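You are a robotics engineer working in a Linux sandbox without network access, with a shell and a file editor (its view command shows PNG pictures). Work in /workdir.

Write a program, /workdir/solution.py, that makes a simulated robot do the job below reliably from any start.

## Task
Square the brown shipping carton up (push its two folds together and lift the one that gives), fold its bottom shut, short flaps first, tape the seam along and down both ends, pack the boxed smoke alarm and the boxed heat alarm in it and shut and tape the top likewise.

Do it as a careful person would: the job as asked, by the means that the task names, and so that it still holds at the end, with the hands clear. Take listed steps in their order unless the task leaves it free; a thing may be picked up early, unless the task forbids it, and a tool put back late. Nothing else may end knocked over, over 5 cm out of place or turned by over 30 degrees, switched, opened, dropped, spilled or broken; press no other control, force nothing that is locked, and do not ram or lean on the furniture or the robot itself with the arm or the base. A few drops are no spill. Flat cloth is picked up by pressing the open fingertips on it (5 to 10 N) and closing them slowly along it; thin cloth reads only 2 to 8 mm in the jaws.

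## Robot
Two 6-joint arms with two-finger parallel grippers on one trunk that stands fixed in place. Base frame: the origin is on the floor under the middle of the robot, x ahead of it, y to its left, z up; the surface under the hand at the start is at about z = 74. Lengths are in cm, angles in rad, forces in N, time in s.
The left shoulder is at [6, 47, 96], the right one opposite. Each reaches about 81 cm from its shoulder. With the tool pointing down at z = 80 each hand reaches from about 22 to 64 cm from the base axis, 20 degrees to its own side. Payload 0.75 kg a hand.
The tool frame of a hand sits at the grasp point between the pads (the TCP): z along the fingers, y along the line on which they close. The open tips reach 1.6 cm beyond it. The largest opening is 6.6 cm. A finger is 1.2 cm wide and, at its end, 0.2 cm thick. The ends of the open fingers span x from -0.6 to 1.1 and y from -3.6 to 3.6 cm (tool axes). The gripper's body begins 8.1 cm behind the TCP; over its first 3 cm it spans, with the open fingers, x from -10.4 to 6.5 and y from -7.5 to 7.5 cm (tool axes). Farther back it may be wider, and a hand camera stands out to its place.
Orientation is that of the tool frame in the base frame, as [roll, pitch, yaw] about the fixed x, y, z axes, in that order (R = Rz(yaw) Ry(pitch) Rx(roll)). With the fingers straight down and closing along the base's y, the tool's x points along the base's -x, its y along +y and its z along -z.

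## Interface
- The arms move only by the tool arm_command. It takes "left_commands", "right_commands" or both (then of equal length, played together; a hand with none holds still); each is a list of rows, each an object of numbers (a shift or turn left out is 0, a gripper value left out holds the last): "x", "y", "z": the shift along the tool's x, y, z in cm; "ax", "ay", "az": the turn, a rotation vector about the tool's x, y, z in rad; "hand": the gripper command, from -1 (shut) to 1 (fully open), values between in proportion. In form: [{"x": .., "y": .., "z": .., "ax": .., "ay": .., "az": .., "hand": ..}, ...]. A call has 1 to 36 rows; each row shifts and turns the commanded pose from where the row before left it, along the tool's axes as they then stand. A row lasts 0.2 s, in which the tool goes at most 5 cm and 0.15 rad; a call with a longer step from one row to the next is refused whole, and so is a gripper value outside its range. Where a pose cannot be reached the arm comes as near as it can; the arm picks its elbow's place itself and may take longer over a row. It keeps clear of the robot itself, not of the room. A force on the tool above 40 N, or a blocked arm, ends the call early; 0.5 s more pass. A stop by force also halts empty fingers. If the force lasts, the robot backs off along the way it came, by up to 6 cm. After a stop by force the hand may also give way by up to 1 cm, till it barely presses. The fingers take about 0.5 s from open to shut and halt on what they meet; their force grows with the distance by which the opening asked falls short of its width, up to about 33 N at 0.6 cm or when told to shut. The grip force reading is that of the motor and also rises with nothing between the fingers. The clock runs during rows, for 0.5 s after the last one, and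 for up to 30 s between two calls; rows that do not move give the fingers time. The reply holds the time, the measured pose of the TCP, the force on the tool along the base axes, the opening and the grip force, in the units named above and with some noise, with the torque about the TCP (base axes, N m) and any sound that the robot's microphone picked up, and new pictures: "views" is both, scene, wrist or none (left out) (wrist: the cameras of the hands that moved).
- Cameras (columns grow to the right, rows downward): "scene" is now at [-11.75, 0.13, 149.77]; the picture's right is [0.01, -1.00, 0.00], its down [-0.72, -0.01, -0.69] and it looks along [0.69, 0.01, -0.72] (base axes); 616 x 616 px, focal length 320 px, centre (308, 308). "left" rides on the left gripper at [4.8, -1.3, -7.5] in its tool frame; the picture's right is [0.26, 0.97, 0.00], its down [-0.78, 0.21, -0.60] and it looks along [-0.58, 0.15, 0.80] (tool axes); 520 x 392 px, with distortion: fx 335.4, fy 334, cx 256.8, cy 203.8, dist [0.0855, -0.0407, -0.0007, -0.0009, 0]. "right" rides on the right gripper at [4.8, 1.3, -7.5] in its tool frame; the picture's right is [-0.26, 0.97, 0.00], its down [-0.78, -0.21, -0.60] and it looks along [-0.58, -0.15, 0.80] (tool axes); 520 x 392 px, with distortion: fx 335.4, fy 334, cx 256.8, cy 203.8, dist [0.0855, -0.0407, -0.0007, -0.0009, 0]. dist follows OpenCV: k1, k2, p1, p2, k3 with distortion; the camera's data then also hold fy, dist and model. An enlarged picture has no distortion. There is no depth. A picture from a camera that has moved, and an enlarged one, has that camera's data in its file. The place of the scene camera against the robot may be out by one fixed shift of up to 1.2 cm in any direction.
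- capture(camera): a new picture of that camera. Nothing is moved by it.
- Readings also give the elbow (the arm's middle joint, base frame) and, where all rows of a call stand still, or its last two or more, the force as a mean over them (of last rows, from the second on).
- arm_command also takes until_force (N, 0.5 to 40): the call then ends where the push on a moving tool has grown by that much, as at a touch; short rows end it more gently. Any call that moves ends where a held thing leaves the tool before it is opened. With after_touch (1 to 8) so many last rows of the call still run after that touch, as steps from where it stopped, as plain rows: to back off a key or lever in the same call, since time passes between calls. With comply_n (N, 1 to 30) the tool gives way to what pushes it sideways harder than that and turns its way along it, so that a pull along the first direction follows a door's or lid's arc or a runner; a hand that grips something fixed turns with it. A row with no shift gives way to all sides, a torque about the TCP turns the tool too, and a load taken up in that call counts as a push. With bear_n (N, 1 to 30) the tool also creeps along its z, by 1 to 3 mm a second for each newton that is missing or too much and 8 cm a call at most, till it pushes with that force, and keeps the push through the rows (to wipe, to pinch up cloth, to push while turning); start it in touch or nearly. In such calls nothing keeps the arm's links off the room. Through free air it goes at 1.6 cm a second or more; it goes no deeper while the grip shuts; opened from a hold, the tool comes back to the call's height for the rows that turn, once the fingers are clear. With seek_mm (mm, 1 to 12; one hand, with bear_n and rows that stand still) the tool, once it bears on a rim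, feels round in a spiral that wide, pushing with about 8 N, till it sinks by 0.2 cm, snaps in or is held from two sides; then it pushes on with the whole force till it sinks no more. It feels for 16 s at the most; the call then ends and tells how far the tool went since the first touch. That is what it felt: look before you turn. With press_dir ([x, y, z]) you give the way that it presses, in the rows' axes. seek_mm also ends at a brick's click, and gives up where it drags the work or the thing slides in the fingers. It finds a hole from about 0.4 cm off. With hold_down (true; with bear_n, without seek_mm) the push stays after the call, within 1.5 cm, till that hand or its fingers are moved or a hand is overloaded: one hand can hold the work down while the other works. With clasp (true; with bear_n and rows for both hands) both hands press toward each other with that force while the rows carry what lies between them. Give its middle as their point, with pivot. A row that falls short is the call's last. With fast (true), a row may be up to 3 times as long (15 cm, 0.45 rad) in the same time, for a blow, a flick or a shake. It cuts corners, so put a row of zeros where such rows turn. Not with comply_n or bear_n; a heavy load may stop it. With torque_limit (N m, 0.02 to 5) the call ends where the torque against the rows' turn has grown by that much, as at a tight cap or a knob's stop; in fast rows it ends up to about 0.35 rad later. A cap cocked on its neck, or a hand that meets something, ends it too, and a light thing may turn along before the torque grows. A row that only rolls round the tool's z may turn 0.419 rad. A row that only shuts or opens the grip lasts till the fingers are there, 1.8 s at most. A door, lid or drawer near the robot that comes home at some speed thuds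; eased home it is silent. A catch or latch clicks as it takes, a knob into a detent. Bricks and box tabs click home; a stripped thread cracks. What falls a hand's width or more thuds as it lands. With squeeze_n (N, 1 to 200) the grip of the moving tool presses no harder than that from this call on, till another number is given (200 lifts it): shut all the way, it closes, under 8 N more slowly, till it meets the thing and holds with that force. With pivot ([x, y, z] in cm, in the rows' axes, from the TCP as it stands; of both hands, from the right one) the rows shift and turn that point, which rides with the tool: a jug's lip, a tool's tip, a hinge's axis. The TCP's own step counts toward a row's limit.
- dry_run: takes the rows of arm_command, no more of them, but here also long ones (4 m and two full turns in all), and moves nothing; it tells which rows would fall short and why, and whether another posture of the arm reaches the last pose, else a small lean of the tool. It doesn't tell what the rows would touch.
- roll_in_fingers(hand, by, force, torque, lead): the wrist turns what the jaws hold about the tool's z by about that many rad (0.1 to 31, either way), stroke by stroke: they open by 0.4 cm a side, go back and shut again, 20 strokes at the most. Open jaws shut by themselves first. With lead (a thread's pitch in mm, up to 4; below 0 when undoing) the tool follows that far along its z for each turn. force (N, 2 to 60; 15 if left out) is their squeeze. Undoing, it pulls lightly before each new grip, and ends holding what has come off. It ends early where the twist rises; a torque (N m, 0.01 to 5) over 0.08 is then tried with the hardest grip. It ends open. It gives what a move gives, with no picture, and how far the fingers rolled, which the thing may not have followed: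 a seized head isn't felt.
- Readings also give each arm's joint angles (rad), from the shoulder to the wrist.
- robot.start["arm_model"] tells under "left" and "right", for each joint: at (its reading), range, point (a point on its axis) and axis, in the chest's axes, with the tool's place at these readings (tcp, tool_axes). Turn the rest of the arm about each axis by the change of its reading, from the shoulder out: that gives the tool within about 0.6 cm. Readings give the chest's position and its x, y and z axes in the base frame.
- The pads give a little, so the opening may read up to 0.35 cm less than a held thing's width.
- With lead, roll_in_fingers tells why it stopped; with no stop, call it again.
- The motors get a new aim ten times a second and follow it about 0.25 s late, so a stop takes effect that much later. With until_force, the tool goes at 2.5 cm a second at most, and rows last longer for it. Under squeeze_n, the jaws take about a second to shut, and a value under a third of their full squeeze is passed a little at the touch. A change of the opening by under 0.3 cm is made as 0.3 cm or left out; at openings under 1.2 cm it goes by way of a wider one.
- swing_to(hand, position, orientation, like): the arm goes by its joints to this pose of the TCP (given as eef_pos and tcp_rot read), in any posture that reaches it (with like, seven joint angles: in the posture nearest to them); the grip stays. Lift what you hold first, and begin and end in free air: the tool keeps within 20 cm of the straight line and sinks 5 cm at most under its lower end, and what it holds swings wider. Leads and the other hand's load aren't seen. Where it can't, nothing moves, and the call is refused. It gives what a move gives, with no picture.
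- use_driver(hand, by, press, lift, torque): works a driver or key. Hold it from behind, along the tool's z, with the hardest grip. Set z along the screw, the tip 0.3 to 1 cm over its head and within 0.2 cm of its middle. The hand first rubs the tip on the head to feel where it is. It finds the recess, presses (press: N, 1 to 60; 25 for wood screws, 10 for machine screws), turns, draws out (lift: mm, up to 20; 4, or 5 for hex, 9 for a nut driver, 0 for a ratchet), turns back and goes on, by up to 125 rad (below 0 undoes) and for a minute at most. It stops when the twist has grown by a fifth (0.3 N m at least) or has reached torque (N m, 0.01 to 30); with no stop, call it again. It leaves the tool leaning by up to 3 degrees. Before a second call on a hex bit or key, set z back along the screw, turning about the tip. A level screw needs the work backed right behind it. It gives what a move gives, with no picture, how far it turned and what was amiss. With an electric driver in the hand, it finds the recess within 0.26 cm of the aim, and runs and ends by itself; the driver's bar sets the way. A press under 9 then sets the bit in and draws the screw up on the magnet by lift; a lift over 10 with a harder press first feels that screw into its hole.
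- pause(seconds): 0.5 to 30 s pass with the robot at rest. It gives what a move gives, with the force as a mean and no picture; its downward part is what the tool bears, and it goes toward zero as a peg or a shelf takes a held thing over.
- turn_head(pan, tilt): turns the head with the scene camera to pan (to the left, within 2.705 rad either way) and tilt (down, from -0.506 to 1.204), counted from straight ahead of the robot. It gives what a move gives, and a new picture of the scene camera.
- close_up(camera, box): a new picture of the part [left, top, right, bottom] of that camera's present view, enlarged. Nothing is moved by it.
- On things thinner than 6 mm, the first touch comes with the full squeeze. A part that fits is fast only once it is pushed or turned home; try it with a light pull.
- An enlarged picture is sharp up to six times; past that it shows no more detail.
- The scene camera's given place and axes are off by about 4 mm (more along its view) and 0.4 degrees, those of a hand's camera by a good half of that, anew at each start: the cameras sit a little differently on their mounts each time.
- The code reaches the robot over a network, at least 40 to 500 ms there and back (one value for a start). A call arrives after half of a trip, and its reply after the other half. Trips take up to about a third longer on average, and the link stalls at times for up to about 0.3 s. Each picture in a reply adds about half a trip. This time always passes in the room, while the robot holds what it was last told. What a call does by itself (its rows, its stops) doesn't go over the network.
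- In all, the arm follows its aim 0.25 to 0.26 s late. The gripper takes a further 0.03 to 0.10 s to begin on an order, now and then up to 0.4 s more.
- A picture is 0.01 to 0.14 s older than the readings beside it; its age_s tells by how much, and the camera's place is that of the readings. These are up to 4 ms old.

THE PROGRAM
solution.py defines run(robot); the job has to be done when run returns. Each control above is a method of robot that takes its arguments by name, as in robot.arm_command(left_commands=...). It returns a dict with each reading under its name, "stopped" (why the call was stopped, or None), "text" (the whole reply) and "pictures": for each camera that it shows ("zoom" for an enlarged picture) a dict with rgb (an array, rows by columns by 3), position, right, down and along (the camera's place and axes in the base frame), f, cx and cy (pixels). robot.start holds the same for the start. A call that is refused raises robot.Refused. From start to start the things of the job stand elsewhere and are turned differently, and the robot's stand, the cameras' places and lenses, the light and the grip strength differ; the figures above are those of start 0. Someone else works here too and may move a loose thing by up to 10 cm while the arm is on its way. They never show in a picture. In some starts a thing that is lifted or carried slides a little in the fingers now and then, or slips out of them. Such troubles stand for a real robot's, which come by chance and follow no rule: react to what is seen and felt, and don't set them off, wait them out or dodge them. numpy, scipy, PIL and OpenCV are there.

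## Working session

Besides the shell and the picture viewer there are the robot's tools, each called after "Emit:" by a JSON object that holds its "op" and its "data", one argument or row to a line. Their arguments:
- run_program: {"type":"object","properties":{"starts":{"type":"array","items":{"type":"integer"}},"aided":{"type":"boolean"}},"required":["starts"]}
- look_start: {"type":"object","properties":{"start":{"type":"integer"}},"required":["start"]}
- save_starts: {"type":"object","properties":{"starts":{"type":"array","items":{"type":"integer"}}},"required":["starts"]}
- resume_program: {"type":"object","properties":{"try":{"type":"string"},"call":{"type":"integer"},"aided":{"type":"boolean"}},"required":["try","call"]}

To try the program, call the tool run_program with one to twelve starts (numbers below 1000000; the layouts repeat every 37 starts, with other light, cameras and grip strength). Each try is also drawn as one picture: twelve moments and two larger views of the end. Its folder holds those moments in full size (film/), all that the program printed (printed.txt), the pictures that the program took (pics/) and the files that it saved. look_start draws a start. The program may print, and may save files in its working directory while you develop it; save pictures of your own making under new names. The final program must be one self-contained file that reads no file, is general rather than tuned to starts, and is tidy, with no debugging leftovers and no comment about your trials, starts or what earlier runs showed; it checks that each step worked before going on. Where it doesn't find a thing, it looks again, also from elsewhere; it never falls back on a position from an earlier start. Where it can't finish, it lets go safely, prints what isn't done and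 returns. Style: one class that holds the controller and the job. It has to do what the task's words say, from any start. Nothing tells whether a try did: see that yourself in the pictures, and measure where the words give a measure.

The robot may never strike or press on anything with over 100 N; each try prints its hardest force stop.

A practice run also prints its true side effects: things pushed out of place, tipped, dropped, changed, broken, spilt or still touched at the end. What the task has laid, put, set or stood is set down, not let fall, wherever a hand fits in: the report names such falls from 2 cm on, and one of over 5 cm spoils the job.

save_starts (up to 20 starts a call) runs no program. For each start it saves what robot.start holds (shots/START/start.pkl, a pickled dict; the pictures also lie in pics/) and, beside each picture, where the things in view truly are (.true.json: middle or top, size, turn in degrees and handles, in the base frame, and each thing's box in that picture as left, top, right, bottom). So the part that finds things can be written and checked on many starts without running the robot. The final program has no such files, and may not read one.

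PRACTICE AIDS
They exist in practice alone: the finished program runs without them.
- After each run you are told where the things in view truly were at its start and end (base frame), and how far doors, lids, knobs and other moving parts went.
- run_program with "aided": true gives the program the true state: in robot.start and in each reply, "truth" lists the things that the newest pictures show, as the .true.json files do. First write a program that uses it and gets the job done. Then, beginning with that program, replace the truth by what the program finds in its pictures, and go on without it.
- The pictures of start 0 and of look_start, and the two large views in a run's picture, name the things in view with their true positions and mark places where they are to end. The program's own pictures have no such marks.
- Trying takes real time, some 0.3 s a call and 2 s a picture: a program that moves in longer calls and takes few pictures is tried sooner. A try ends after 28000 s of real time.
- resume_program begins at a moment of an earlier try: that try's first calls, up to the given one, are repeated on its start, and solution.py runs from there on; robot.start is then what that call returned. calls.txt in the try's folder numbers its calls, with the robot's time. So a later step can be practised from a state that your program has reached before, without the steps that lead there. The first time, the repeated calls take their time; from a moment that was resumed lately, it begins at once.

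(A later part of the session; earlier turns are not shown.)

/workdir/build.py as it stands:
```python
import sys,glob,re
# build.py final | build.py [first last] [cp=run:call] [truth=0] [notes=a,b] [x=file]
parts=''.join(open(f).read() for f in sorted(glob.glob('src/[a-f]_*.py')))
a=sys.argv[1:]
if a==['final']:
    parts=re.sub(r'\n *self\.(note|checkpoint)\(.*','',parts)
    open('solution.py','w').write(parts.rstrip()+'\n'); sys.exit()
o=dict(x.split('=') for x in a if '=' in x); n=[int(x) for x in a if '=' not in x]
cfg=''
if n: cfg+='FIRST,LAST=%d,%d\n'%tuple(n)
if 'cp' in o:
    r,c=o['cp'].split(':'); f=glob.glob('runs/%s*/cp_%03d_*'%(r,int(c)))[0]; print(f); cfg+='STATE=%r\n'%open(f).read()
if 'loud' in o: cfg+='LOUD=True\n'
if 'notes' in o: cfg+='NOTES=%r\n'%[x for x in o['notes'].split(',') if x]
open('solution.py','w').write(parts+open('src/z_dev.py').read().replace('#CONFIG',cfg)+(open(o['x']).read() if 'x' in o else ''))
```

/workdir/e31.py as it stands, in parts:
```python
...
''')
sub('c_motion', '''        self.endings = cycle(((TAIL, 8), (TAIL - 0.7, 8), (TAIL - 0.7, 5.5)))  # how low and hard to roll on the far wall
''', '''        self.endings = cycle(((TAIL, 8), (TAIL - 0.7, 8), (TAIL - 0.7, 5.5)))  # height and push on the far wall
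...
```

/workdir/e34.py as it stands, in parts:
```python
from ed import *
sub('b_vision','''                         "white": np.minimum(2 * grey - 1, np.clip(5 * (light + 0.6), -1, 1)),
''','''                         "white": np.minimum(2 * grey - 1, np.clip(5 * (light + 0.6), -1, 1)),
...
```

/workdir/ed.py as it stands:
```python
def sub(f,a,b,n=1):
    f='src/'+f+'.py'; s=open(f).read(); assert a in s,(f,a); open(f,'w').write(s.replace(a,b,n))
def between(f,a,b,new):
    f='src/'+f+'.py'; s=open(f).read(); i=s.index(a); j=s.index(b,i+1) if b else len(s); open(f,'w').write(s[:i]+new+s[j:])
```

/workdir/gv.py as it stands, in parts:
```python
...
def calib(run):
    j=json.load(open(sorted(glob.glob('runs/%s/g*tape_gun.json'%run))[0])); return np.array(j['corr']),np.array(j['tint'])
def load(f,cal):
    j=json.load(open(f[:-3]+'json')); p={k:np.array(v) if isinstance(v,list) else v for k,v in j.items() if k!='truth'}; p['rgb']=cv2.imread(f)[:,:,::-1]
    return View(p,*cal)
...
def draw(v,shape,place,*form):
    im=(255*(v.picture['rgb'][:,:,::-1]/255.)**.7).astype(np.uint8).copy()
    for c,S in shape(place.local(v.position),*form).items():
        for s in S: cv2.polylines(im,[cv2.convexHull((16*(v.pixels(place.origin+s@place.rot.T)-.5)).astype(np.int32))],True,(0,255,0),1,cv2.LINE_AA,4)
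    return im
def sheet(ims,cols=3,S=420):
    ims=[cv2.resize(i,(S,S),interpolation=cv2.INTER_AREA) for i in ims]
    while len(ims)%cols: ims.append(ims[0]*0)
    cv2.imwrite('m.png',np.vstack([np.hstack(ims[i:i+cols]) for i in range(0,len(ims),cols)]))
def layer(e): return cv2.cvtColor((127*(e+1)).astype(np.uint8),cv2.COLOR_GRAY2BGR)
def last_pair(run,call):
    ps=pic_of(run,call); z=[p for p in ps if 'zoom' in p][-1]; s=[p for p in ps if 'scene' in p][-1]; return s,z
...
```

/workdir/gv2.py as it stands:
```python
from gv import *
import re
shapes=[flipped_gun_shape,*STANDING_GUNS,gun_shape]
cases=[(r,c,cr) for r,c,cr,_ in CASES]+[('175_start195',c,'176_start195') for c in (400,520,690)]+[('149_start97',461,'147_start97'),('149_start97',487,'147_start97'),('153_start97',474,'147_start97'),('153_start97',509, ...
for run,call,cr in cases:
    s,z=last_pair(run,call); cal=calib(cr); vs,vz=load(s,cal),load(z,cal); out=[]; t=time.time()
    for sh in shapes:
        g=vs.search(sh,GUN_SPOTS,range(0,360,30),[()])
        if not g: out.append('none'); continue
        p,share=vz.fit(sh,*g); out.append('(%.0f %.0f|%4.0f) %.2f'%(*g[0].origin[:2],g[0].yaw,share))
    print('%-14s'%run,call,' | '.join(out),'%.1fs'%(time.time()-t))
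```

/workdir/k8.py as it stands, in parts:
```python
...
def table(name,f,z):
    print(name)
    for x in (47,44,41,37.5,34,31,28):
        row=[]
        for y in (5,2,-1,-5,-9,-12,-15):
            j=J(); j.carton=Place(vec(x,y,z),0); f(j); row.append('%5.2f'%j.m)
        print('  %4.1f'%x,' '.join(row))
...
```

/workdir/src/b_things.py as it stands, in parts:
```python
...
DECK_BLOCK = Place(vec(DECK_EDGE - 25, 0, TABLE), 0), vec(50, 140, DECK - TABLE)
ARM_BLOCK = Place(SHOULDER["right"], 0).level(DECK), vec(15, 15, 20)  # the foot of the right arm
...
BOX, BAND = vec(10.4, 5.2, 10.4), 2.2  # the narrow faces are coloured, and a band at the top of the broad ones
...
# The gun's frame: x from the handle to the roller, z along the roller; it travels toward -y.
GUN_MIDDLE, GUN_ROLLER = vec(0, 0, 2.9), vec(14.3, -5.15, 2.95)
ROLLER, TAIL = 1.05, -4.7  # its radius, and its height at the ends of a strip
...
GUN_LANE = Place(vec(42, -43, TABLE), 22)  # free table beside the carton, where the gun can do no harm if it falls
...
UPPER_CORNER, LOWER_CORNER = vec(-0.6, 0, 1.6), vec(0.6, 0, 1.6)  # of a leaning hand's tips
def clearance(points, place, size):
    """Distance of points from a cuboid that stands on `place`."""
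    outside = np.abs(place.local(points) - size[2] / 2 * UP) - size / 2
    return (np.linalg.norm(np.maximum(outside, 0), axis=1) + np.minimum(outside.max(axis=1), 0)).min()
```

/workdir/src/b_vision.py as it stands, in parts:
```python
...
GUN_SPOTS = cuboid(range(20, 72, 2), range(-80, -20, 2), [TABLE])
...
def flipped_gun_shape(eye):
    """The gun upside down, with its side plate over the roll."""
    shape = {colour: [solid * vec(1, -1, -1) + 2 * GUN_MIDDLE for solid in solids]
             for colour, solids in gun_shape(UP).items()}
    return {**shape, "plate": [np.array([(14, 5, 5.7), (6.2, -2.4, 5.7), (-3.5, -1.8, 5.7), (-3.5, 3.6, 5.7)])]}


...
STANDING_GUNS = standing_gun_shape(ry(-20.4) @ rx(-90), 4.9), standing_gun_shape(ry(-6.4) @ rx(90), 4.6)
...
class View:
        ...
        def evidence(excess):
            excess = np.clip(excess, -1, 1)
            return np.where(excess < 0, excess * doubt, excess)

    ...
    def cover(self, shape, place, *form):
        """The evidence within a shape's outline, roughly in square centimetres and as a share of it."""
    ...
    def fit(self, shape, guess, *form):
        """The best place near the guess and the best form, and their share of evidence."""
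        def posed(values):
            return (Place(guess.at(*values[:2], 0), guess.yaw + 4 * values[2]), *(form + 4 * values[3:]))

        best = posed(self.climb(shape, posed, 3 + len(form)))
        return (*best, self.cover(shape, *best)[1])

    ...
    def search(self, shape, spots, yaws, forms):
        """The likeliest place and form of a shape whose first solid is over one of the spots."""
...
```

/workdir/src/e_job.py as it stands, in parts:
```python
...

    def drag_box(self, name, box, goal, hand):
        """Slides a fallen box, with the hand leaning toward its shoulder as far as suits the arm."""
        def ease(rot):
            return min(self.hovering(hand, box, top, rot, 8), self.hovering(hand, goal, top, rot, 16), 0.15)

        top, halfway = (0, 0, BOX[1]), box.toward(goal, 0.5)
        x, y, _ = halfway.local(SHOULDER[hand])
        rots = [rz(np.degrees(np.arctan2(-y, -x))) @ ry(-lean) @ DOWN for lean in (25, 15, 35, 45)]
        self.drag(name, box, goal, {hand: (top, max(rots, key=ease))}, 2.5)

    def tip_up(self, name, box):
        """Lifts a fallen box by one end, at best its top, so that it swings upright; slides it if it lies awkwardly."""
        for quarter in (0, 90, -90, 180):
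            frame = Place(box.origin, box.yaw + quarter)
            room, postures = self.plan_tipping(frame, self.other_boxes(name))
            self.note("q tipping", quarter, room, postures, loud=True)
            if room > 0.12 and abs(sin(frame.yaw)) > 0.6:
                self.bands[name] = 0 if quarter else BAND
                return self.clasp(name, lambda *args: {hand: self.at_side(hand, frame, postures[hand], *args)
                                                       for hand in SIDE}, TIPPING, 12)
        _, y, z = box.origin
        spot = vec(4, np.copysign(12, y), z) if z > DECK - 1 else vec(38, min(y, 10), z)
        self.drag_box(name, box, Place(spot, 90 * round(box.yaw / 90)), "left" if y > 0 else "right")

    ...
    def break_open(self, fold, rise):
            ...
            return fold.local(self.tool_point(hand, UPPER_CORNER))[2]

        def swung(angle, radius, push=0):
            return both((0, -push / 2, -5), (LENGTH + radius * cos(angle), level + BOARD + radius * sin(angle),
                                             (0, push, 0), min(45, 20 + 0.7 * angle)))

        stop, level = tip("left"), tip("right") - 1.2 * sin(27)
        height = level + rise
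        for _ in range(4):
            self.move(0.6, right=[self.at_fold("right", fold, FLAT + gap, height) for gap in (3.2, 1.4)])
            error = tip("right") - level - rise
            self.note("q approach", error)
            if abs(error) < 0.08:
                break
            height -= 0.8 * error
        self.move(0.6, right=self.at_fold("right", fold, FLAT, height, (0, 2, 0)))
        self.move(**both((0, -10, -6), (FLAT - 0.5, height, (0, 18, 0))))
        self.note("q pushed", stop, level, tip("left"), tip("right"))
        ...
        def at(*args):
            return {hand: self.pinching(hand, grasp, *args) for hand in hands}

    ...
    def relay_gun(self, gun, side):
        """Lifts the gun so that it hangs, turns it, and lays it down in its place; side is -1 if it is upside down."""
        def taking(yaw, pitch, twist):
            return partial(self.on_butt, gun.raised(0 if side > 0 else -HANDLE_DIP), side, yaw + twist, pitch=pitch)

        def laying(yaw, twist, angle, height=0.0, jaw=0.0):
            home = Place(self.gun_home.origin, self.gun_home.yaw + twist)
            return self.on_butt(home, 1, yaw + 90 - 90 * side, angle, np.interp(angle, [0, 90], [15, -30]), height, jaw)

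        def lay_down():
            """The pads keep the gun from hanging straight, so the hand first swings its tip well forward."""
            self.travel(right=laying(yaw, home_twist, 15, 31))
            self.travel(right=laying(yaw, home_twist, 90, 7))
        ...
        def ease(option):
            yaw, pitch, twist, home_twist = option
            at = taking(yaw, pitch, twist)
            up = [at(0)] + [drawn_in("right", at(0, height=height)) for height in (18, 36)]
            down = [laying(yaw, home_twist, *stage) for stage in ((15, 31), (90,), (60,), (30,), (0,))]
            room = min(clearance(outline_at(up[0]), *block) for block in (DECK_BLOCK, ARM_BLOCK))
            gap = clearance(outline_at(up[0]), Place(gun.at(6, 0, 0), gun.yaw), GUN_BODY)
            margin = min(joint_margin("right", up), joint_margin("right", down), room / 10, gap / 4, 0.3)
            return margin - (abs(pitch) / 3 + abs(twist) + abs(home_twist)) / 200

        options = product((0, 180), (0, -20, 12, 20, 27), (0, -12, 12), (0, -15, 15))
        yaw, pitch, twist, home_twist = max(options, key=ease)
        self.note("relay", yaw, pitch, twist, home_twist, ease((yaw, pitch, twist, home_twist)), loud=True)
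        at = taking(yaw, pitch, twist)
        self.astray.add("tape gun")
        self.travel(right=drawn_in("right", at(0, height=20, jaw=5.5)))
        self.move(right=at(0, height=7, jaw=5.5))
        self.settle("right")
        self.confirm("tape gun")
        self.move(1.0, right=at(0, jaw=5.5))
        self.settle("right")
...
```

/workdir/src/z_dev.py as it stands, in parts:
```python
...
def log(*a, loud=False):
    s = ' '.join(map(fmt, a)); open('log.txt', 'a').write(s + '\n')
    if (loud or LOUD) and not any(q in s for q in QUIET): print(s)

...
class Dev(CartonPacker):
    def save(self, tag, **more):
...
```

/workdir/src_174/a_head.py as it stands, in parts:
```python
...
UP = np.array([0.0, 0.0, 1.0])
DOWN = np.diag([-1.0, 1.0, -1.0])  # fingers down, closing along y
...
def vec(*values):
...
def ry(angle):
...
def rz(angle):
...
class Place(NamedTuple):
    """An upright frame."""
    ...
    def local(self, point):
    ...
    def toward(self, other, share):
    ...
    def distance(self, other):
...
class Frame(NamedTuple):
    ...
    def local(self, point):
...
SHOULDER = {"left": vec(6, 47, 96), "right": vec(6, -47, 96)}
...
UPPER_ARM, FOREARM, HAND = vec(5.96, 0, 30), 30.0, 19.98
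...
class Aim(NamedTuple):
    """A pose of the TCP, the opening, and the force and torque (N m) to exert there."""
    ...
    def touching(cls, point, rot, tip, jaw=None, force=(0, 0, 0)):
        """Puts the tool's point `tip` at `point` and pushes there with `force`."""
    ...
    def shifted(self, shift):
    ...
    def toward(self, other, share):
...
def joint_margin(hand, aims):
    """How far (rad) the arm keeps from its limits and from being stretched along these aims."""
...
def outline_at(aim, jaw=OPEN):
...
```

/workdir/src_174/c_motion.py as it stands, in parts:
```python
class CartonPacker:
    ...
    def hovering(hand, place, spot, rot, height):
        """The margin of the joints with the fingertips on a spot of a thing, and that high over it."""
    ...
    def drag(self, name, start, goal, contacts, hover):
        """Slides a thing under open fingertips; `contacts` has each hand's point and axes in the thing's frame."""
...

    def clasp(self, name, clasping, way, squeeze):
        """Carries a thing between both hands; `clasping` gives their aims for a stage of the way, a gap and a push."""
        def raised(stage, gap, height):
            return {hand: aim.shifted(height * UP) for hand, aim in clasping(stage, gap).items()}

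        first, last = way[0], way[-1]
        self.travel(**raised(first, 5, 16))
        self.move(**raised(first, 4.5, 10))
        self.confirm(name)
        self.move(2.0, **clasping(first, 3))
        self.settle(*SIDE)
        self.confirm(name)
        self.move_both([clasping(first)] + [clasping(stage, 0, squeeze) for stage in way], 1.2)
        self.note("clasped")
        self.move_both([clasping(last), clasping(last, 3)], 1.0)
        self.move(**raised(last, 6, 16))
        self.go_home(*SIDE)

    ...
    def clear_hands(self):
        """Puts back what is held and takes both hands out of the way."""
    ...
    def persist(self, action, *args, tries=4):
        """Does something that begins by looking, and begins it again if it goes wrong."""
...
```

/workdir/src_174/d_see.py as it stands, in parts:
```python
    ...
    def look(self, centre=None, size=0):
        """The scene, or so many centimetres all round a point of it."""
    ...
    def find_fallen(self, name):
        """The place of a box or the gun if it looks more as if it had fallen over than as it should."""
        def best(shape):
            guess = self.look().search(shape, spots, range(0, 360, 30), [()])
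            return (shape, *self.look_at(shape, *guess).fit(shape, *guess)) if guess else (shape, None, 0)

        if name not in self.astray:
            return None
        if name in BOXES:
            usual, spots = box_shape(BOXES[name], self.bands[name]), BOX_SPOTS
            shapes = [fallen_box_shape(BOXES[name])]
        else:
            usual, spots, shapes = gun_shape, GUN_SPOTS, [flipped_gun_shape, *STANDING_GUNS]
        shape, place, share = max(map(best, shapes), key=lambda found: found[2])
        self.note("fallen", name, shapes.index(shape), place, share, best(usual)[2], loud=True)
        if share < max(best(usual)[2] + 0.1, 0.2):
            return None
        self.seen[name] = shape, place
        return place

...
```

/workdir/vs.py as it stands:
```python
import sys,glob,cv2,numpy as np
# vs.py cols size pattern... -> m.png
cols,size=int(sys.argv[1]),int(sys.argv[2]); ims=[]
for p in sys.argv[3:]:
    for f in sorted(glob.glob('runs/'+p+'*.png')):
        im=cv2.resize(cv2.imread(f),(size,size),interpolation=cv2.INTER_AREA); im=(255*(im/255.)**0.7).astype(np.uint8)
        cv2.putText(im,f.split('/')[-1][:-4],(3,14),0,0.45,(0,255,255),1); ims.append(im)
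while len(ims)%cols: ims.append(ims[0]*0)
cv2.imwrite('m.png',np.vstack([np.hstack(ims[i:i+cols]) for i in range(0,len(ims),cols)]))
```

```bash
cd /workdir && grep -h " fallen " runs/1[2-8]*/log.txt | sed -E 's/^[0-9]+ fallen //; s/\(.*\)//' | awk '{ if ($1=="tape") k="gun"$3; else k="box"; if (NF>=5) printf "%s %.1f %.1f\n", k, $4, $5}' | sort | uniq -c | awk '{printf "%s:%s/%s x%s; ", $2,$3,$4,$1}'; echo; grep -E "relay|drop at|DROP|fallen" runs/180_start183/log.txt | cut -c1-120 | head -20
```

```text
box:-0.0/0.8 x1; box:-0.1/0.7 x1; box:-0.1/0.8 x3; box:-0.2/0.6 x3; box:-0.2/0.7 x8; box:-0.2/0.8 x1; box:-0.3/0.6 x1; box:0.0/0.5 x1; box:0.0/0.8 x1; box:0.1/0.4 x4; box:0.1/0.5 x1; box:0.6/0.3 x1; box:0.6/0.4 x1; box:0.7/0.3 x12; box:0.7/0.4 x8; box:0.7/0.5 x1; box:0.8/0.3 x1; box:0.8/0.4 x2; gun0:0.0/0.0 x2; gun0:0.1/-0.1 x10; gun0:0.1/0.0 x5; gun0:0.3/0.4 x1; gun0:0.6/-0.1 x6; gun0:0.6/0.2 x1; gun0:0.6/0.4 x6; gun0:0.8/0.2 x8; gun0:0.8/0.4 x2; gun0:0.9/0.1 x1; gun0:0.9/0.2 x2; gun0:0.9/0.3 x4; gun0:0.9/0.4 x1; gun1:0.1/0.0 x5; gun1:0.3/0.0 x1; gun1:0.5/0.0 x1; gun1:0.5/0.1 x2; gun1:0.6/0.0 x2; gun1:0.6/0.3 x3; gun1:0.6/0.5 x1; gun1:0.6/0.9 x13; gun1:0.7/0.9 x8; gun2:0.3/0.3 x7; gun2:0.5/0.5 x1; gun2:0.6/0.5 x2; 
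  drop at 248 [ 41. -38. 112.]
284 fallen tape gun 0 (32.7 -52.4 74.0|63) 0.87 0.22  
286 relay 180 27 0 0 0.06  
322 fallen tape gun 1 (41.4 -47.8 74.0|22) 0.64 0.92  
DROP 0 ok 156 calls rows 344 
  drop at 388 [ 52. -29. 117.]
416 fallen tape gun 2 (70.0 -36.1 74.0|160) 0.55 0.48  
459 fallen tape gun 1 (73.3 -37.1 74.0|151) 0.57 0.33  
487 fallen tape gun 2 (70.2 -36.3 74.0|160) 0.54 0.45  
531 fallen tape gun 1 (73.2 -37.0 74.0|150) 0.58 0.34  
558 fallen tape gun 2 (71.0 -35.2 74.0|151) 0.57 0.46  
593 fallen tape gun 1 (73.2 -37.0 74.0|151) 0.57 0.33  
621 fallen tape gun 1 (72.0 -35.9 74.0|149) 0.61 0.45  
DROP 1 FAILED the right hand cannot reach [ 59. -33.  92.] 262 calls (73 -37 77|140.0 t0)
```

```bash
cd /workdir && sed -n '/^229 relay/,/^237 retry/p' runs/180_start188/log.txt | cut -c1-220; grep -n "would meet\|out of reach" runs/180_start188/printed.txt | head -3 | cut -c1-300; cat > /tmp/t.py <<'E'
import sys; sys.argv=['x']
exec(''.join(open('src/'+f+'.py').read() for f in ('a_head','b_things')))
for name,g in (('182',Place(vec(23.3,-51.7,74),67)),('188',Place(vec(33.4,-52.9,74),2)),('201',Place(vec(22,-64,74),53)),('195',Place(vec(64,-50,74),150))):
    goal=Place(vec(42,-48,74),g.yaw); top=(3.8,0,5.7); half=g.toward(goal,.5); x,y,_=half.local(SHOULDER['right'])
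    print(name)
    for lean in (25,15,35,45,0,-15):
        rot=rz(np.degrees(np.arctan2(-y,-x)))@ry(-lean)@DOWN
        a=Aim.touching(g.at(*top),g.rot@rot,LOWER_CORNER); b=Aim.touching(goal.at(*top),goal.rot@rot,LOWER_CORNER)
        print('  ',lean,np.round([joint_margin('right',[a,a.shifted(8*UP)]),joint_margin('right',[b,b.shifted(16*UP)]),min(clearance(outline_at(a),*k) for k in (DECK_BLOCK,ARM_BLOCK))],2),(a.pos-HAND*a.rot[:,2]).round(1))
E
python3 /tmp/t.py
```

```text
229 relay 0 20 0 0 0.04  
231 q arrival 0.19 [ 0.01 -0.19 -0.04]  
235 still (33.4 -52.9 74.0|2) (33.5 -52.7 74.0|-0) 83.95 87.25 0.63  
  TEXT 236 right hand out of reach, approached as far as the arm can: row 5 (row 5: the arm would meet the robot's body; 
237 retry trial a pose was out of reach  | (36.8 -13.8 88.9|45) wall 90 B 90 90 90 90 T 0 - 1 1
2:DROP 0 FAILED a pose was out of reach 285 calls (33 -53 77|2.0 t177)
182
   25 [-0.06  0.1  -1.59] [ 16.3 -47.3  99.5]
   15 [0.17 0.35 2.28] [ 19.8 -47.7 100.7]
   35 [ 0.    0.08 -4.53] [ 13.  -46.9  97.7]
   45 [-1.    0.12 -4.85] [ 10.  -46.6  95.4]
   0 [0.45 0.71 4.33] [ 25.4 -48.3 101.3]
   -15 [0.63 0.59 5.61] [ 30.9 -48.9 100.4]
188
   25 [-0.    0.11  9.73] [ 28.7 -51.8  99.5]
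   15 [ 0.26  0.38 11.4 ] [ 32.2 -52.2 100.7]
   35 [0.11 0.01 7.34] [ 25.4 -51.5  97.7]
   45 [-0.03  0.04  4.34] [ 22.4 -51.2  95.4]
   0 [ 0.62  0.76 13.82] [ 37.8 -52.8 101.3]
   -15 [ 0.84  0.55 16.44] [ 43.3 -53.4 100.4]
201
   25 [0.11 0.21 0.05] [ 16.2 -58.2  99.5]
   15 [0.21 0.4  1.58] [ 19.6 -59.3 100.7]
   35 [ 0.18  0.2  -2.1 ] [ 13.1 -57.1  97.7]
   45 [-0.04  0.37 -3.09] [ 10.3 -56.1  95.4]
   0 [0.51 0.73 2.8 ] [ 24.9 -61.2 101.3]
   -15 [0.78 0.59 4.02] [ 30.1 -63.  100.4]
195
   25 [4.000e-01 1.000e-02 3.286e+01] [ 52.1 -47.7  99.5]
   15 [ 0.54  0.27 34.45] [ 55.7 -47.9 100.7]
   35 [ 0.11  0.11 30.28] [ 48.8 -47.6  97.7]
   45 [-0.   -0.03 26.15] [ 45.9 -47.5  95.4]
   0 [ 0.35  0.63 36.92] [ 61.3 -48.1 101.3]
   -15 [-0.1   0.65 39.43] [ 66.9 -48.4 100.4]
```

```bash
cd /workdir && cat gv.py | head -40 && cat > e36.py <<'E'
from ed import *
sub('b_vision','''    return {**shape, "plate": [np.array([(14, 5, 5.7), (6.2, -2.4, 5.7), (-3.5, -1.8, 5.7), (-3.5, 3.6, 5.7)])]}''',
'''    return {"plate": [np.array([(14, 5, 5.7), (6.2, -2.4, 5.7), (-3.5, -1.8, 5.7), (-3.5, 3.6, 5.7)])], **shape}''')
sub('d_see','max(best(usual)[2] + 0.1, 0.2)','max(1.25 * best(usual)[2], 0.2)')
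between('e_job','    def drag_box(','    def tip_up(','')
sub('c_motion','''    def clasp(self, name''','''    def drag_fallen(self, name, start, goal, hand, top):
        """Slides a thing by a spot on its top, with the hand leaning toward its shoulder as far as suits the arm."""
        def ease(rot):
            room = clearance(outline_at(Aim.touching(start.at(*top), start.rot @ rot, LOWER_CORNER)), *DECK_BLOCK)
            return min(self.hovering(hand, start, top, rot, 8), self.hovering(hand, goal, top, rot, 16), room / 20, 0.15)

        x, y, _ = start.toward(goal, 0.5).local(SHOULDER[hand])
        rots = [rz(np.degrees(np.arctan2(-y, -x))) @ ry(-lean) @ DOWN for lean in (25, 15, 35, 45, 0, -15)]
        self.drag(name, start, goal, {hand: (top, max(rots, key=ease))}, 2.5)

    def clasp(self, name''')
sub('e_job','''self.drag_box(name, box, Place(spot, 90 * round(box.yaw / 90)), "left" if y > 0 else "right")''',
'''self.drag_fallen(name, box, Place(spot, 90 * round(box.yaw / 90)), "left" if y > 0 else "right", (0, 0, BOX[1]))''')
sub('e_job','''        yaw, pitch, twist, home_twist = max(options, key=ease)
''','''        best = yaw, pitch, twist, home_twist = max(options, key=ease)
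''')
sub('e_job','''        at = taking(yaw, pitch, twist)
        self.astray.add("tape gun")
''','''        clearing = Place(GUN_LANE.toward(self.gun_home, 0.5).origin, gun.yaw)
        self.astray.add("tape gun")
        if ease(best) < 0.06 and gun.distance(clearing) > 5:
            goal = gun.toward(clearing, min(12 / gun.distance(clearing), 1))
            return self.drag_fallen("tape gun", gun, goal, "right", GUN_TOP)
        at = taking(yaw, pitch, twist)
''')
sub('e_job','''        """Lifts the gun so that it hangs, turns it, and lays it down in its place; side is -1 if it is upside down."""''',
'''        """Lifts the gun so that it hangs, turns it, and lays it down in its place; side is -1 if it is upside down.

        If the end of its handle is hard to get at, the gun is only slid toward the free part of the table.
        """''')
sub('e_job','''        for _ in range(4):
            fallen = self.find_fallen("tape gun")''','''        for _ in range(6):
            fallen = self.find_fallen("tape gun")''')
sub('b_things','''GUN_MIDDLE, GUN_ROLLER = vec(0, 0, 2.9), vec(14.3, -5.15, 2.95)''','''GUN_MIDDLE, GUN_TOP, GUN_ROLLER = vec(0, 0, 2.9), vec(3.8, 0, 5.7), vec(14.3, -5.15, 2.95)''')
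E
cp -r src src_180 && python3 e36.py && grep -h "seen tape gun" runs/1[56]*/log.txt | grep -E "^2[0-9] " | awk '{print $5,$6,$7}' | sort | awk 'NR%6==0' | tr '\n' ' '
```

```text
# offline test of the fallen gun's recognition
import json,glob,sys,time,os
exec(''.join(open(f).read() for f in sorted(glob.glob('src/[ab]_*.py'))))
np.set_printoptions(precision=2,suppress=True,linewidth=170)
def calib(run):
    j=json.load(open(sorted(glob.glob('runs/%s/g*tape_gun.json'%run))[0])); return np.array(j['corr']),np.array(j['tint'])
def load(f,cal):
    j=json.load(open(f[:-3]+'json')); p={k:np.array(v) if isinstance(v,list) else v for k,v in j.items() if k!='truth'}; p['rgb']=cv2.imread(f)[:,:,::-1]
    return View(p,*cal)
def pic_of(run,call):
    pics=[p for p in sorted(glob.glob('runs/%s/pics/*.png'%run)) if '/000_' not in p]
    calls=[int(l.split()[0]) for l in open('runs/%s/calls.txt'%run) if l.split()[3] in('capture','close_up','turn_head')]
    return [p for c,p in list(zip(calls[::-1],pics[::-1]))[::-1] if c<=call]
def draw(v,shape,place,*form):
    im=(255*(v.picture['rgb'][:,:,::-1]/255.)**.7).astype(np.uint8).copy()
    for c,S in shape(place.local(v.position),*form).items():
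        for s in S: cv2.polylines(im,[cv2.convexHull((16*(v.pixels(place.origin+s@place.rot.T)-.5)).astype(np.int32))],True,(0,255,0),1,cv2.LINE_AA,4)
    return im
def sheet(ims,cols=3,S=420):
    ims=[cv2.resize(i,(S,S),interpolation=cv2.INTER_AREA) for i in ims]
    while len(ims)%cols: ims.append(ims[0]*0)
    cv2.imwrite('m.png',np.vstack([np.hstack(ims[i:i+cols]) for i in range(0,len(ims),cols)]))
def layer(e): return cv2.cvtColor((127*(e+1)).astype(np.uint8),cv2.COLOR_GRAY2BGR)
def last_pair(run,call):
    ps=pic_of(run,call); z=[p for p in ps if 'zoom' in p][-1]; s=[p for p in ps if 'scene' in p][-1]; return s,z
CASES=[('122_start43',549,'122_start43',(38.3,-59.9,66)),('149_start97',523,'147_start97',(39.4,-66.1,182)),('159_start146',447,'159_start146',(39.2,-47.3,66)),
       ('175_start195',286,'176_start195',(58.8,-50.8,161)),('175_start195',347,'176_start195',(56,-50,145))]
if __name__=='__main__':
    ims=[]
    for run,call,cr,g in CASES:
        s,z=last_pair(run,call); v=load(z,calib(cr)); p,sh=v.fit(flipped_gun_shape,Place(vec(*g[:2],TABLE),g[2]))
        spot=p.at(3,1,5.7); print(run,z,p,sh,'plate tint',v.sample(v.tint,spot[None]),'table',calib(cr)[1])
        ims+=[draw(v,flipped_gun_shape,p),layer(v.evidence['white']),layer(v.evidence['roll']),layer(v.evidence['handle'])]
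    sheet(ims,4,330)
(41.8 -53.4 74.0|5) (42.4 -53.2 74.0|5) (42.8 -63.3 74.0|6) (46.7 -54.1 74.0|5) (47.4 -48.4 74.0|6) (48.3 -48.2 74.0|5) 
```

```bash
cd /workdir && sed -i "s/for run,call,cr in cases:/cases+=[('180_start201',797,'180_start201'),('180_start182',370,'180_start182'),('180_start188',227,'180_start188'),('180_start197',465,'180_start197'),('180_start183',416,'180_start183')]\nfor run,call,cr in cases:/" gv2.py && python3 gv2.py; cat > x22.py <<'E'
def gun_now(job):
    job.look(); job.look(vec(45,-45,80), 40); job.save('now')
    t = job.robot.T.get('red tape gun')
    return '(%.0f %.0f %.0f|%s t%s)' % (*t['centre'], t['yaw'], t.get('tilt')) if t else 'unseen'

def custom(job):
    job.gripping = None; job.astray.add('tape gun')
    job.clear_hands()
    log('start', gun_now(job), loud=True)
    job.persist(job.tidy_gun)
    log('end', gun_now(job), 'home', job.gun_home, loud=True)
E
python3 build.py cp=180_start188:202 x=x22.py notes=x
```

```text
122_start43    549 (38 -60|  66) 0.85 | (27 -80| 239) 0.14 | (29 -80| 244) 0.31 | (39 -60|  46) 0.23 4.6s
149_start97    523 (39 -66| 182) 0.85 | (38 -64| 160) 0.34 | (38 -64| 156) 0.25 | (40 -66| 163) 0.43 3.2s
159_start146   447 (39 -47|  67) 0.88 | (38 -46|  69) 0.11 | (37 -47|  72) 0.26 | (40 -47|  47) 0.24 4.3s
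175_start195   286 (59 -51| 161) 0.85 | (53 -45| 144) 0.30 | (57 -48| 143) 0.23 | (58 -50| 142) 0.37 3.4s
175_start195   347 (61 -49| 145) 0.84 | (57 -42| 146) 0.24 | (60 -44| 145) 0.09 | (61 -48| 125) 0.23 3.4s
175_start195   400 (61 -49| 145) 0.91 | (56 -42| 147) 0.24 | (59 -46| 135) 0.13 | (61 -48| 125) 0.34 3.3s
175_start195   520 (61 -49| 145) 0.91 | (57 -43| 146) 0.23 | (59 -46| 135) 0.13 | (61 -48| 125) 0.34 3.5s
175_start195   690 (61 -49| 145) 0.84 | (57 -42| 147) 0.24 | (59 -44| 145) 0.09 | (61 -48| 125) 0.23 3.3s
149_start97    461 (69 -91| 125) 0.00 | (51 -50| 132) 0.54 | (50 -49| 130) 0.26 | (52 -52| 112) 0.14 2.6s
149_start97    487 (69 -90| 125) 0.00 | (50 -53| 140) 0.60 | (48 -52| 140) 0.30 | (50 -54| 126) 0.00 2.6s
153_start97    474 (39 -60| 183) 0.85 | (38 -58| 161) 0.35 | (38 -58| 160) 0.26 | (40 -60| 164) 0.41 3.1s
153_start97    509 (68 -89| 125) 0.23 | (41 -61|  26) 0.62 | (42 -62|  31) 0.55 | (43 -63|   4) 0.92 3.3s
153_start97    547 (69 -90| 122) 0.00 | (48 -55| 111) 0.71 | (47 -53| 115) 0.63 | (49 -54|  94) 0.89 2.9s
154_start122   494 (48 -72| 265) 0.25 | (47 -53| 107) 0.72 | (47 -52| 111) 0.63 | (49 -54|  90) 0.90 3.4s
159_start146   493 (71 -70| 128) 0.15 | (40 -48|  24) 0.66 | (40 -48|  31) 0.57 | (42 -49|   5) 0.93 4.1s
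172_start178   486 (70 -87| 132) 0.21 | (41 -57|  20) 0.63 | (41 -57|  27) 0.55 | (43 -59|   1) 0.93 3.8s
147_start90    267 (73 -26| 245) 0.00 | (35 -65|  34) 0.66 | (36 -65|  37) 0.60 | (37 -66|  11) 0.93 3.2s
146_start58    442 (73 -89| 128) 0.15 | (45 -60|  33) 0.67 | (45 -60|  40) 0.61 | (47 -62|  12) 0.96 3.7s
180_start201   797 (63 -91| 115) 0.00 | (36 -63|  22) 0.00 | (36 -63|  31) 0.00 | (38 -64|   3) 0.00 3.0s
180_start182   370 (23 -52|  66) 0.59 | (13 -42| 115) -0.10 | (9 -52| 114) -0.10 | (17 -47|  87) -0.05 2.9s
180_start188   227 (33 -53|   2) 0.82 | (18 -48| 162) 0.09 | (32 -51|   3) 0.21 | (33 -53| 338) 0.22 3.7s
180_start197   465 (63 -57| 170) 0.23 | (51 -49|  11) 0.22 | (51 -49|  15) 0.36 | (53 -51| 351) 0.26 3.5s
180_start183   416 (63 -75| 100) 0.00 | (66 -34| 161) 0.63 | (70 -36| 159) 0.58 | (67 -34| 329) 0.48 3.4s
runs/180_start188/cp_202_dropped.b64
```

```bash
cd /workdir && cat > /tmp/t.py <<'E'
from gv import *
s,z=last_pair('180_start201',797); cal=calib('180_start201'); vs=load(s,cal)
v=load('runs/180_start201/g772_dropped.png',cal)
t=[t for t in json.load(open('runs/180_start201/g772_dropped.json'))['truth'] if 'gun' in t['name']]; print(t)
g=Place(vec(22,-64,74),53); p,sh=v.fit(flipped_gun_shape,g); print(p,sh,v.cover(flipped_gun_shape,g),vs.cover(flipped_gun_shape,g))
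sheet([draw(v,flipped_gun_shape,g),layer(v.evidence['plate']),layer(v.evidence['roll']),draw(vs,flipped_gun_shape,g)],4,420)
E
cp /tmp/t.py gv3.py; python3 gv3.py
```

```text
[{'name': 'red tape gun', 'centre': [21.6, -64.1, 76.7], 'size': [30.7, 12.5, 5.8], 'yaw': 53.0, 'tilt': 175, 'foot_top_z': [72.3, 81.1], 'handles': [[14.6, -70.4, 75.9]]}]
Place(origin=array([ 21.48, -64.08,  74.  ]), yaw=np.float64(50.67197857259887)) 0.48921767049800996 (np.float64(68.32045892949544), 0.4536783012028252) (np.float64(-100.54573767837506), -0.5791925921356755)
```

View /workdir/m.png

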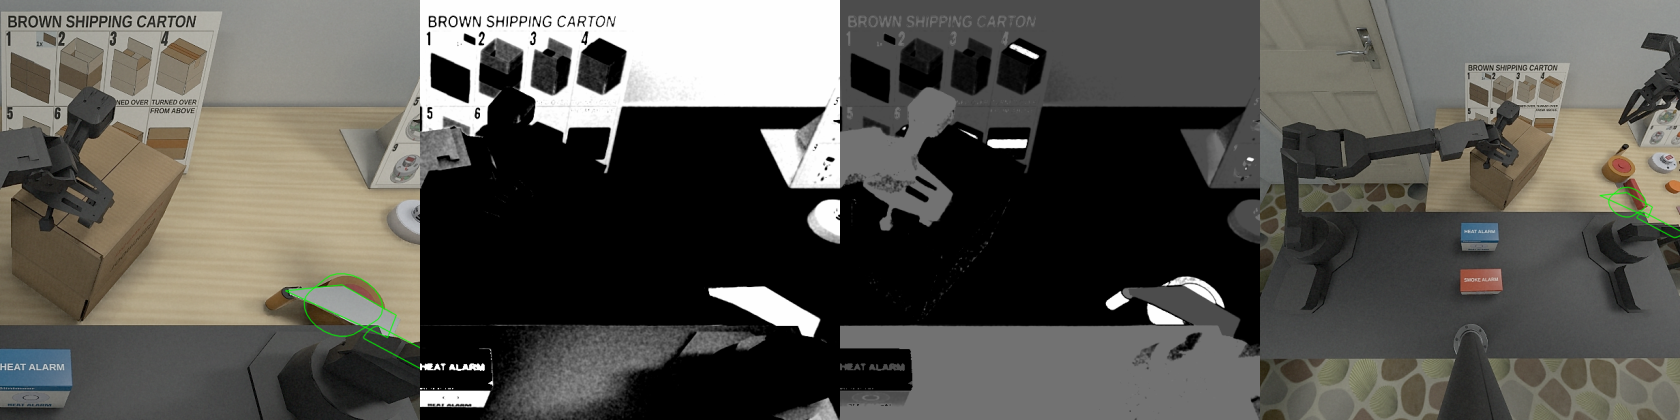

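Emit:
{"op": "resume_program", "data": {
  "try": "180_start188",
  "call": 202,
  "aided": true
}}

```text
start 188: the program ran to its end; ended at 562 s after 82 calls; force stops 0; side effects: sh smoke is still touched; sh heat is still touched; picture: runs/181_start188/film.png
truly, at the start (base frame, cm): brown shipping carton middle [39.5, -11.6, 74.2], turned -80.0 degrees; boxed smoke alarm middle [28.8, 9.6, 79.2], turned -124.0 degrees; brown shipping carton inside top [33.9, -12.7, 82.8], turned -80.0 degrees; boxed heat alarm middle [42.1, 13.9, 79.2], turned -58.0 degrees; brown shipping carton left bottom flap middle [28.8, -10.0, 74.9], turned to 0.0 degrees (shut 90.0, open 0.0); brown shipping carton front bottom flap middle [29.1, -13.6, 74.2], turned to 0.0 degrees (shut 90.0, open 0.0); brown shipping carton left wall middle [38.9, -8.2, 74.9], turned to 2.0 degrees (shut 90.0, open 0.0); brown shipping carton back bottom flap middle [32.2, -30.3, 75.2], turned to 0.0 degrees (shut 90.0, open 0.0); brown shipping carton left top flap middle [49.0, -6.3, 74.9], turned to 0.0 degrees (shut 90.0, open 0.0); brown shipping carton back wall middle [42.6, -28.3, 75.2], turned to 178.0 degrees (shut 90.0, open 0.0); brown shipping carton front top flap middle [50.0, -9.7, 74.2], turned to 0.0 degrees (shut 90.0, open 0.0); brown shipping carton back top flap middle [53.1, -26.4, 75.2], turned to 0.0 degrees (shut 90.0, open 0.0); carton leaflet middle [69.8, -7.0, 87.3], turned -77.0 degrees
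truly, at the end (base frame, cm): brown shipping carton middle [30.6, -19.9, 88.9], turned -44.0 degrees; boxed smoke alarm middle [-6.0, -2.8, 88.5], turned 92.0 degrees; boxed heat alarm middle [6.8, -2.8, 88.5], turned -88.0 degrees; brown shipping carton front bottom flap middle [33.0, -17.5, 97.8], turned to 52.5 degrees (shut 90.0, open 0.0); brown shipping carton right bottom flap middle [42.4, -19.3, 95.0], turned to 87.6 degrees (shut 90.0, open 0.0); brown shipping carton right wall middle [45.5, -22.3, 88.9], turned to 89.7 degrees (shut 90.0, open 0.0); brown shipping carton back bottom flap middle [40.5, -10.0, 97.9], turned to 52.0 degrees (shut 90.0, open 0.0); brown shipping carton left bottom flap middle [31.1, -8.3, 95.0], turned to 87.7 degrees (shut 90.0, open 0.0); brown shipping carton front top flap middle [30.7, -19.9, 78.3], turned to 1.1 degrees (shut 90.0, open 0.0); red tape gun middle [43.4, -54.0, 76.9], turned 5.0 degrees; brown shipping carton right top flap middle [45.4, -22.3, 78.7], turned to 0.0 degrees (shut 90.0, open 0.0); brown shipping carton left wall middle [28.0, -5.2, 88.9], turned to 89.7 degrees (shut 90.0, open 0.0); brown shipping carton back wall middle [42.8, -7.6, 88.9], turned to 90.3 degrees (shut 90.0, open 0.0)
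truly, parts that move: brown shipping carton left bottom flap turns from 90 (shut) to 0 (open) degrees: 0 at the start, 0 to 104.2 on the way, 87.7 at the end; brown shipping carton front bottom flap turns from 90 (shut) to 0 (open) degrees: 0 at the start, -4 to 90.3 on the way, 52.5 at the end; brown shipping carton left wall turns from 90 (shut) to 0 (open) degrees: 2 at the start, 2 to 135 on the way, 89.7 at the end; brown shipping carton back bottom flap turns from 90 (shut) to 0 (open) degrees: 0 at the start, -4.3 to 90.3 on the way, 52 at the end; brown shipping carton left top flap turns from 90 (shut) to 0 (open) degrees: 0 at the start, 0 to 0 on the way, 0 at the end; brown shipping carton back wall turns from 90 (shut) to 0 (open) degrees: 178 at the start, 45 to 178 on the way, 90.3 at the end; brown shipping carton front top flap turns from 90 (shut) to 0 (open) degrees: 0 at the start, -0.5 to 3.2 on the way, 1.1 at the end; brown shipping carton back top flap turns from 90 (shut) to 0 (open) degrees: 0 at the start, -1.1 to 6.3 on the way, 0.8 at the end
start (33 -53 77|2.0 t179)
220 fallen tape gun 0 (33.4 -52.9 74.0|2) 0.82 0.23  
222 relay 0 20 0 0 0.04  
242 fallen tape gun 0 (42.6 -48.5 74.0|-0) 0.88 0.20  
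244 relay 0 0 0 0 0.19  
278 fallen tape gun 1 (42.5 -52.4 74.0|25) 0.66 0.94  
end (43 -54 77|5.0 t0) home (43.1 -53.7 74.0|5)
```

```bash
cd /workdir && python3 - <<'E'
from ed import *
sub('d_see','max(1.25 * best(usual)[2], 0.2)','max(1.25 * best(usual)[2], 0.3)')
E
ls runs/180_start201/pics | wc -l; ls runs/180_start201/pics | grep scene | sort -n | tail -3; cat > gv3.py <<'E'
from gv import *
cal=calib('180_start201')
f=sorted(glob.glob('runs/180_start201/pics/*scene.png'),key=lambda p:int(p.split('/')[-1].split('_')[0]))
v=load('runs/180_start201/g772_dropped.png',cal)
for s in f[-4:]:
  vs=load(s,cal); out=[]
  for sh in [flipped_gun_shape,*STANDING_GUNS,gun_shape]:
    g=vs.search(sh,GUN_SPOTS,range(0,360,30),[()])
    out.append('(%.0f %.0f|%4.0f) %.2f'%(*g[0].origin[:2],g[0].yaw,v.fit(sh,*g)[1]) if g else 'none')
  print(s,out)
E
python3 gv3.py; python3 build.py cp=180_start197:439 x=x22.py notes=x
```

```text
814
1100_scene.png
1102_scene.json
1102_scene.png
runs/180_start201/pics/1097_scene.png ['(21 -64|  49) 0.49', '(22 -58| 124) -0.05', '(10 -57| 116) 0.00', '(14 -60| 150) 0.00']
runs/180_start201/pics/1098_scene.png ['(21 -64|  49) 0.49', '(22 -58| 125) -0.05', '(10 -57| 118) 0.00', '(14 -60| 149) 0.00']
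runs/180_start201/pics/1100_scene.png ['(21 -64|  49) 0.49', '(22 -57| 123) -0.05', '(11 -56| 113) 0.00', '(13 -61| 152) 0.00']
runs/180_start201/pics/1102_scene.png ['(21 -64|  48) 0.49', '(22 -57| 123) -0.05', '(10 -49| 119) 0.00', '(13 -61| 152) 0.00']
runs/180_start197/cp_439_dropped.b64
```

Emit:
{"op": "resume_program", "data": {
  "try": "180_start197",
  "call": 439,
  "aided": true
}}

```text
start 197: the program ran to its end; ended at 1017 s after 114 calls; force stops 0; side effects: ab board was pushed out of place; sh gun is still touched; sh smoke is still touched; sh heat is still touched; picture: runs/182_start197/film.png
truly, at the start (base frame, cm): brown shipping carton middle [38.1, -1.3, 74.2], turned -72.0 degrees; boxed smoke alarm middle [32.3, 28.4, 79.2], turned 97.0 degrees; brown shipping carton inside top [32.7, -3.1, 82.8], turned -72.0 degrees; boxed heat alarm middle [46.7, 20.5, 79.2], turned 4.0 degrees; brown shipping carton left bottom flap middle [27.3, -1.2, 74.9], turned to 0.0 degrees (shut 90.0, open 0.0); brown shipping carton front bottom flap middle [28.0, -4.6, 74.2], turned to 0.0 degrees (shut 90.0, open 0.0); brown shipping carton left wall middle [37.0, 2.0, 74.9], turned to 2.0 degrees (shut 90.0, open 0.0); brown shipping carton left top flap middle [46.7, 5.2, 74.9], turned to 0.0 degrees (shut 90.0, open 0.0); brown shipping carton back bottom flap middle [33.2, -20.8, 75.2], turned to 0.0 degrees (shut 90.0, open 0.0); brown shipping carton back wall middle [43.4, -17.5, 75.2], turned to 178.0 degrees (shut 90.0, open 0.0); brown shipping carton front top flap middle [48.2, 2.0, 74.2], turned to 0.0 degrees (shut 90.0, open 0.0); brown shipping carton back top flap middle [53.5, -14.2, 75.2], turned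 to 0.0 degrees (shut 90.0, open 0.0)
truly, at the end (base frame, cm): brown shipping carton middle [31.0, -21.0, 88.9], turned -40.0 degrees; boxed smoke alarm middle [-5.8, -2.8, 88.5], turned -85.0 degrees; boxed heat alarm middle [7.2, -3.0, 88.5], turned 94.0 degrees; red tape gun middle [59.1, -40.6, 78.6], turned 30.0 degrees; alarm cover middle [56.0, -65.5, 76.4], turned -65.0 degrees; orange dust cap middle [43.5, -65.5, 75.0], turned -90.0 degrees; brown shipping carton right top flap middle [45.9, -22.2, 78.7], turned to 0.0 degrees (shut 90.0, open 0.0); brown shipping carton right wall middle [46.0, -22.2, 88.9], turned to 89.7 degrees (shut 90.0, open 0.0); brown shipping carton right bottom flap middle [42.6, -19.4, 95.0], turned to 87.6 degrees (shut 90.0, open 0.0); pink board rest middle [32.1, -68.9, 74.7], turned -88.0 degrees; brown shipping carton front top flap middle [31.1, -21.0, 78.3], turned to 1.3 degrees (shut 90.0, open 0.0); alarm chassis middle [52.0, -81.0, 75.8], turned -90.0 degrees; small circuit board middle [33.5, -73.4, 75.7], turned -25.0 degrees; brown shipping carton back top flap middle [42.1, -7.8, 78.3], turned to 0.9 degrees (shut 90.0, open 0.0); brown shipping carton front bottom flap middle [33.2, -18.4, 97.8], turned to 52.5 degrees (shut 90.0, open 0.0); carton leaflet middle [74.9, -8.7, 87.3], turned -100.0 degrees
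truly, parts that move: brown shipping carton left bottom flap turns from 90 (shut) to 0 (open) degrees: 0 at the start, 0 to 104.1 on the way, 87.6 at the end; brown shipping carton front bottom flap turns from 90 (shut) to 0 (open) degrees: 0 at the start, -1.8 to 90.3 on the way, 52.5 at the end; brown shipping carton left wall turns from 90 (shut) to 0 (open) degrees: 2 at the start, 2 to 135 on the way, 89.7 at the end; brown shipping carton left top flap turns from 90 (shut) to 0 (open) degrees: 0 at the start, 0 to 0 on the way, 0 at the end; brown shipping carton back bottom flap turns from 90 (shut) to 0 (open) degrees: 0 at the start, -5.7 to 90.3 on the way, 52.5 at the end; brown shipping carton back wall turns from 90 (shut) to 0 (open) degrees: 178 at the start, 45 to 178 on the way, 90.3 at the end; brown shipping carton front top flap turns from 90 (shut) to 0 (open) degrees: 0 at the start, 0 to 3.4 on the way, 1.3 at the end; brown shipping carton back top flap turns from 90 (shut) to 0 (open) degrees: 0 at the start, -1.6 to 3.4 on the way, 0.9 at the end
start (50 -49 79|18.0 t90)
457 fallen tape gun 2 (50.6 -49.0 74.0|16) 0.35 0.26  
470 fallen tape gun 2 (48.2 -43.5 74.0|38) 0.32 0.32  
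481 retry tidy_gun the right hand ran into something  | (36.6 -14.4 88.9|50) wall - B - 88 52 - T - 0 1 1
493 fallen tape gun 2 (51.7 -42.4 74.0|34) 0.32 0.31  
505 retry tidy_gun the right hand ran into something  | (36.6 -14.4 88.9|50) wall - B - 88 52 - T - 0 1 1
517 fallen tape gun 2 (55.3 -41.5 74.0|30) 0.34 0.31  
528 retry tidy_gun the tape gun has been moved  | (36.6 -14.4 88.9|50) wall - B - 88 52 - T - 0 1 1
540 fallen tape gun 2 (56.0 -41.1 74.0|30) 0.34 0.31  
552 retry tidy_gun the right hand ran into something  | (36.6 -14.4 88.9|50) wall - B - 88 52 - T - 0 1 1
FAILED Trouble('the right hand ran into something') ['custom:1988', 'persist:811', 'tidy_gun:1801', 'take_gun:1612', 'settle:637', 'check_arrival:653']
553 failed  | (36.6 -14.4 88.9|50) wall - B - 88 52 - T - 0 1 1
```

```bash
cd /workdir && ls runs/182_start197/*.png | tr '\n' ' '; python3 vs.py 4 420 182_start197/g4[0-9]*now 182_start197/g47[0-9]_tape 182_start197/g481_retry 182_start197/g505_retry; sed -n '/^457/,/^470/p' runs/182_start197/log.txt | cut -c1-150
```

```text
runs/182_start197/film.png runs/182_start197/g449_now.png runs/182_start197/g474_tape_gun.png runs/182_start197/g479_still.png runs/182_start197/g481_retry.png runs/182_start197/g497_tape_gun.png runs/182_start197/g503_still.png runs/182_start197/g505_retry.png runs/182_start197/g521_tape_gun.png runs/182_start197/g527_still.png runs/182_start197/g528_retry.png runs/182_start197/g544_tape_gun.png runs/182_start197/g550_still.png runs/182_start197/g552_retry.png runs/182_start197/g553_failed.png 457 fallen tape gun 2 (50.6 -49.0 74.0|16) 0.35 0.26  
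470 fallen tape gun 2 (48.2 -43.5 74.0|38) 0.32 0.32  
```

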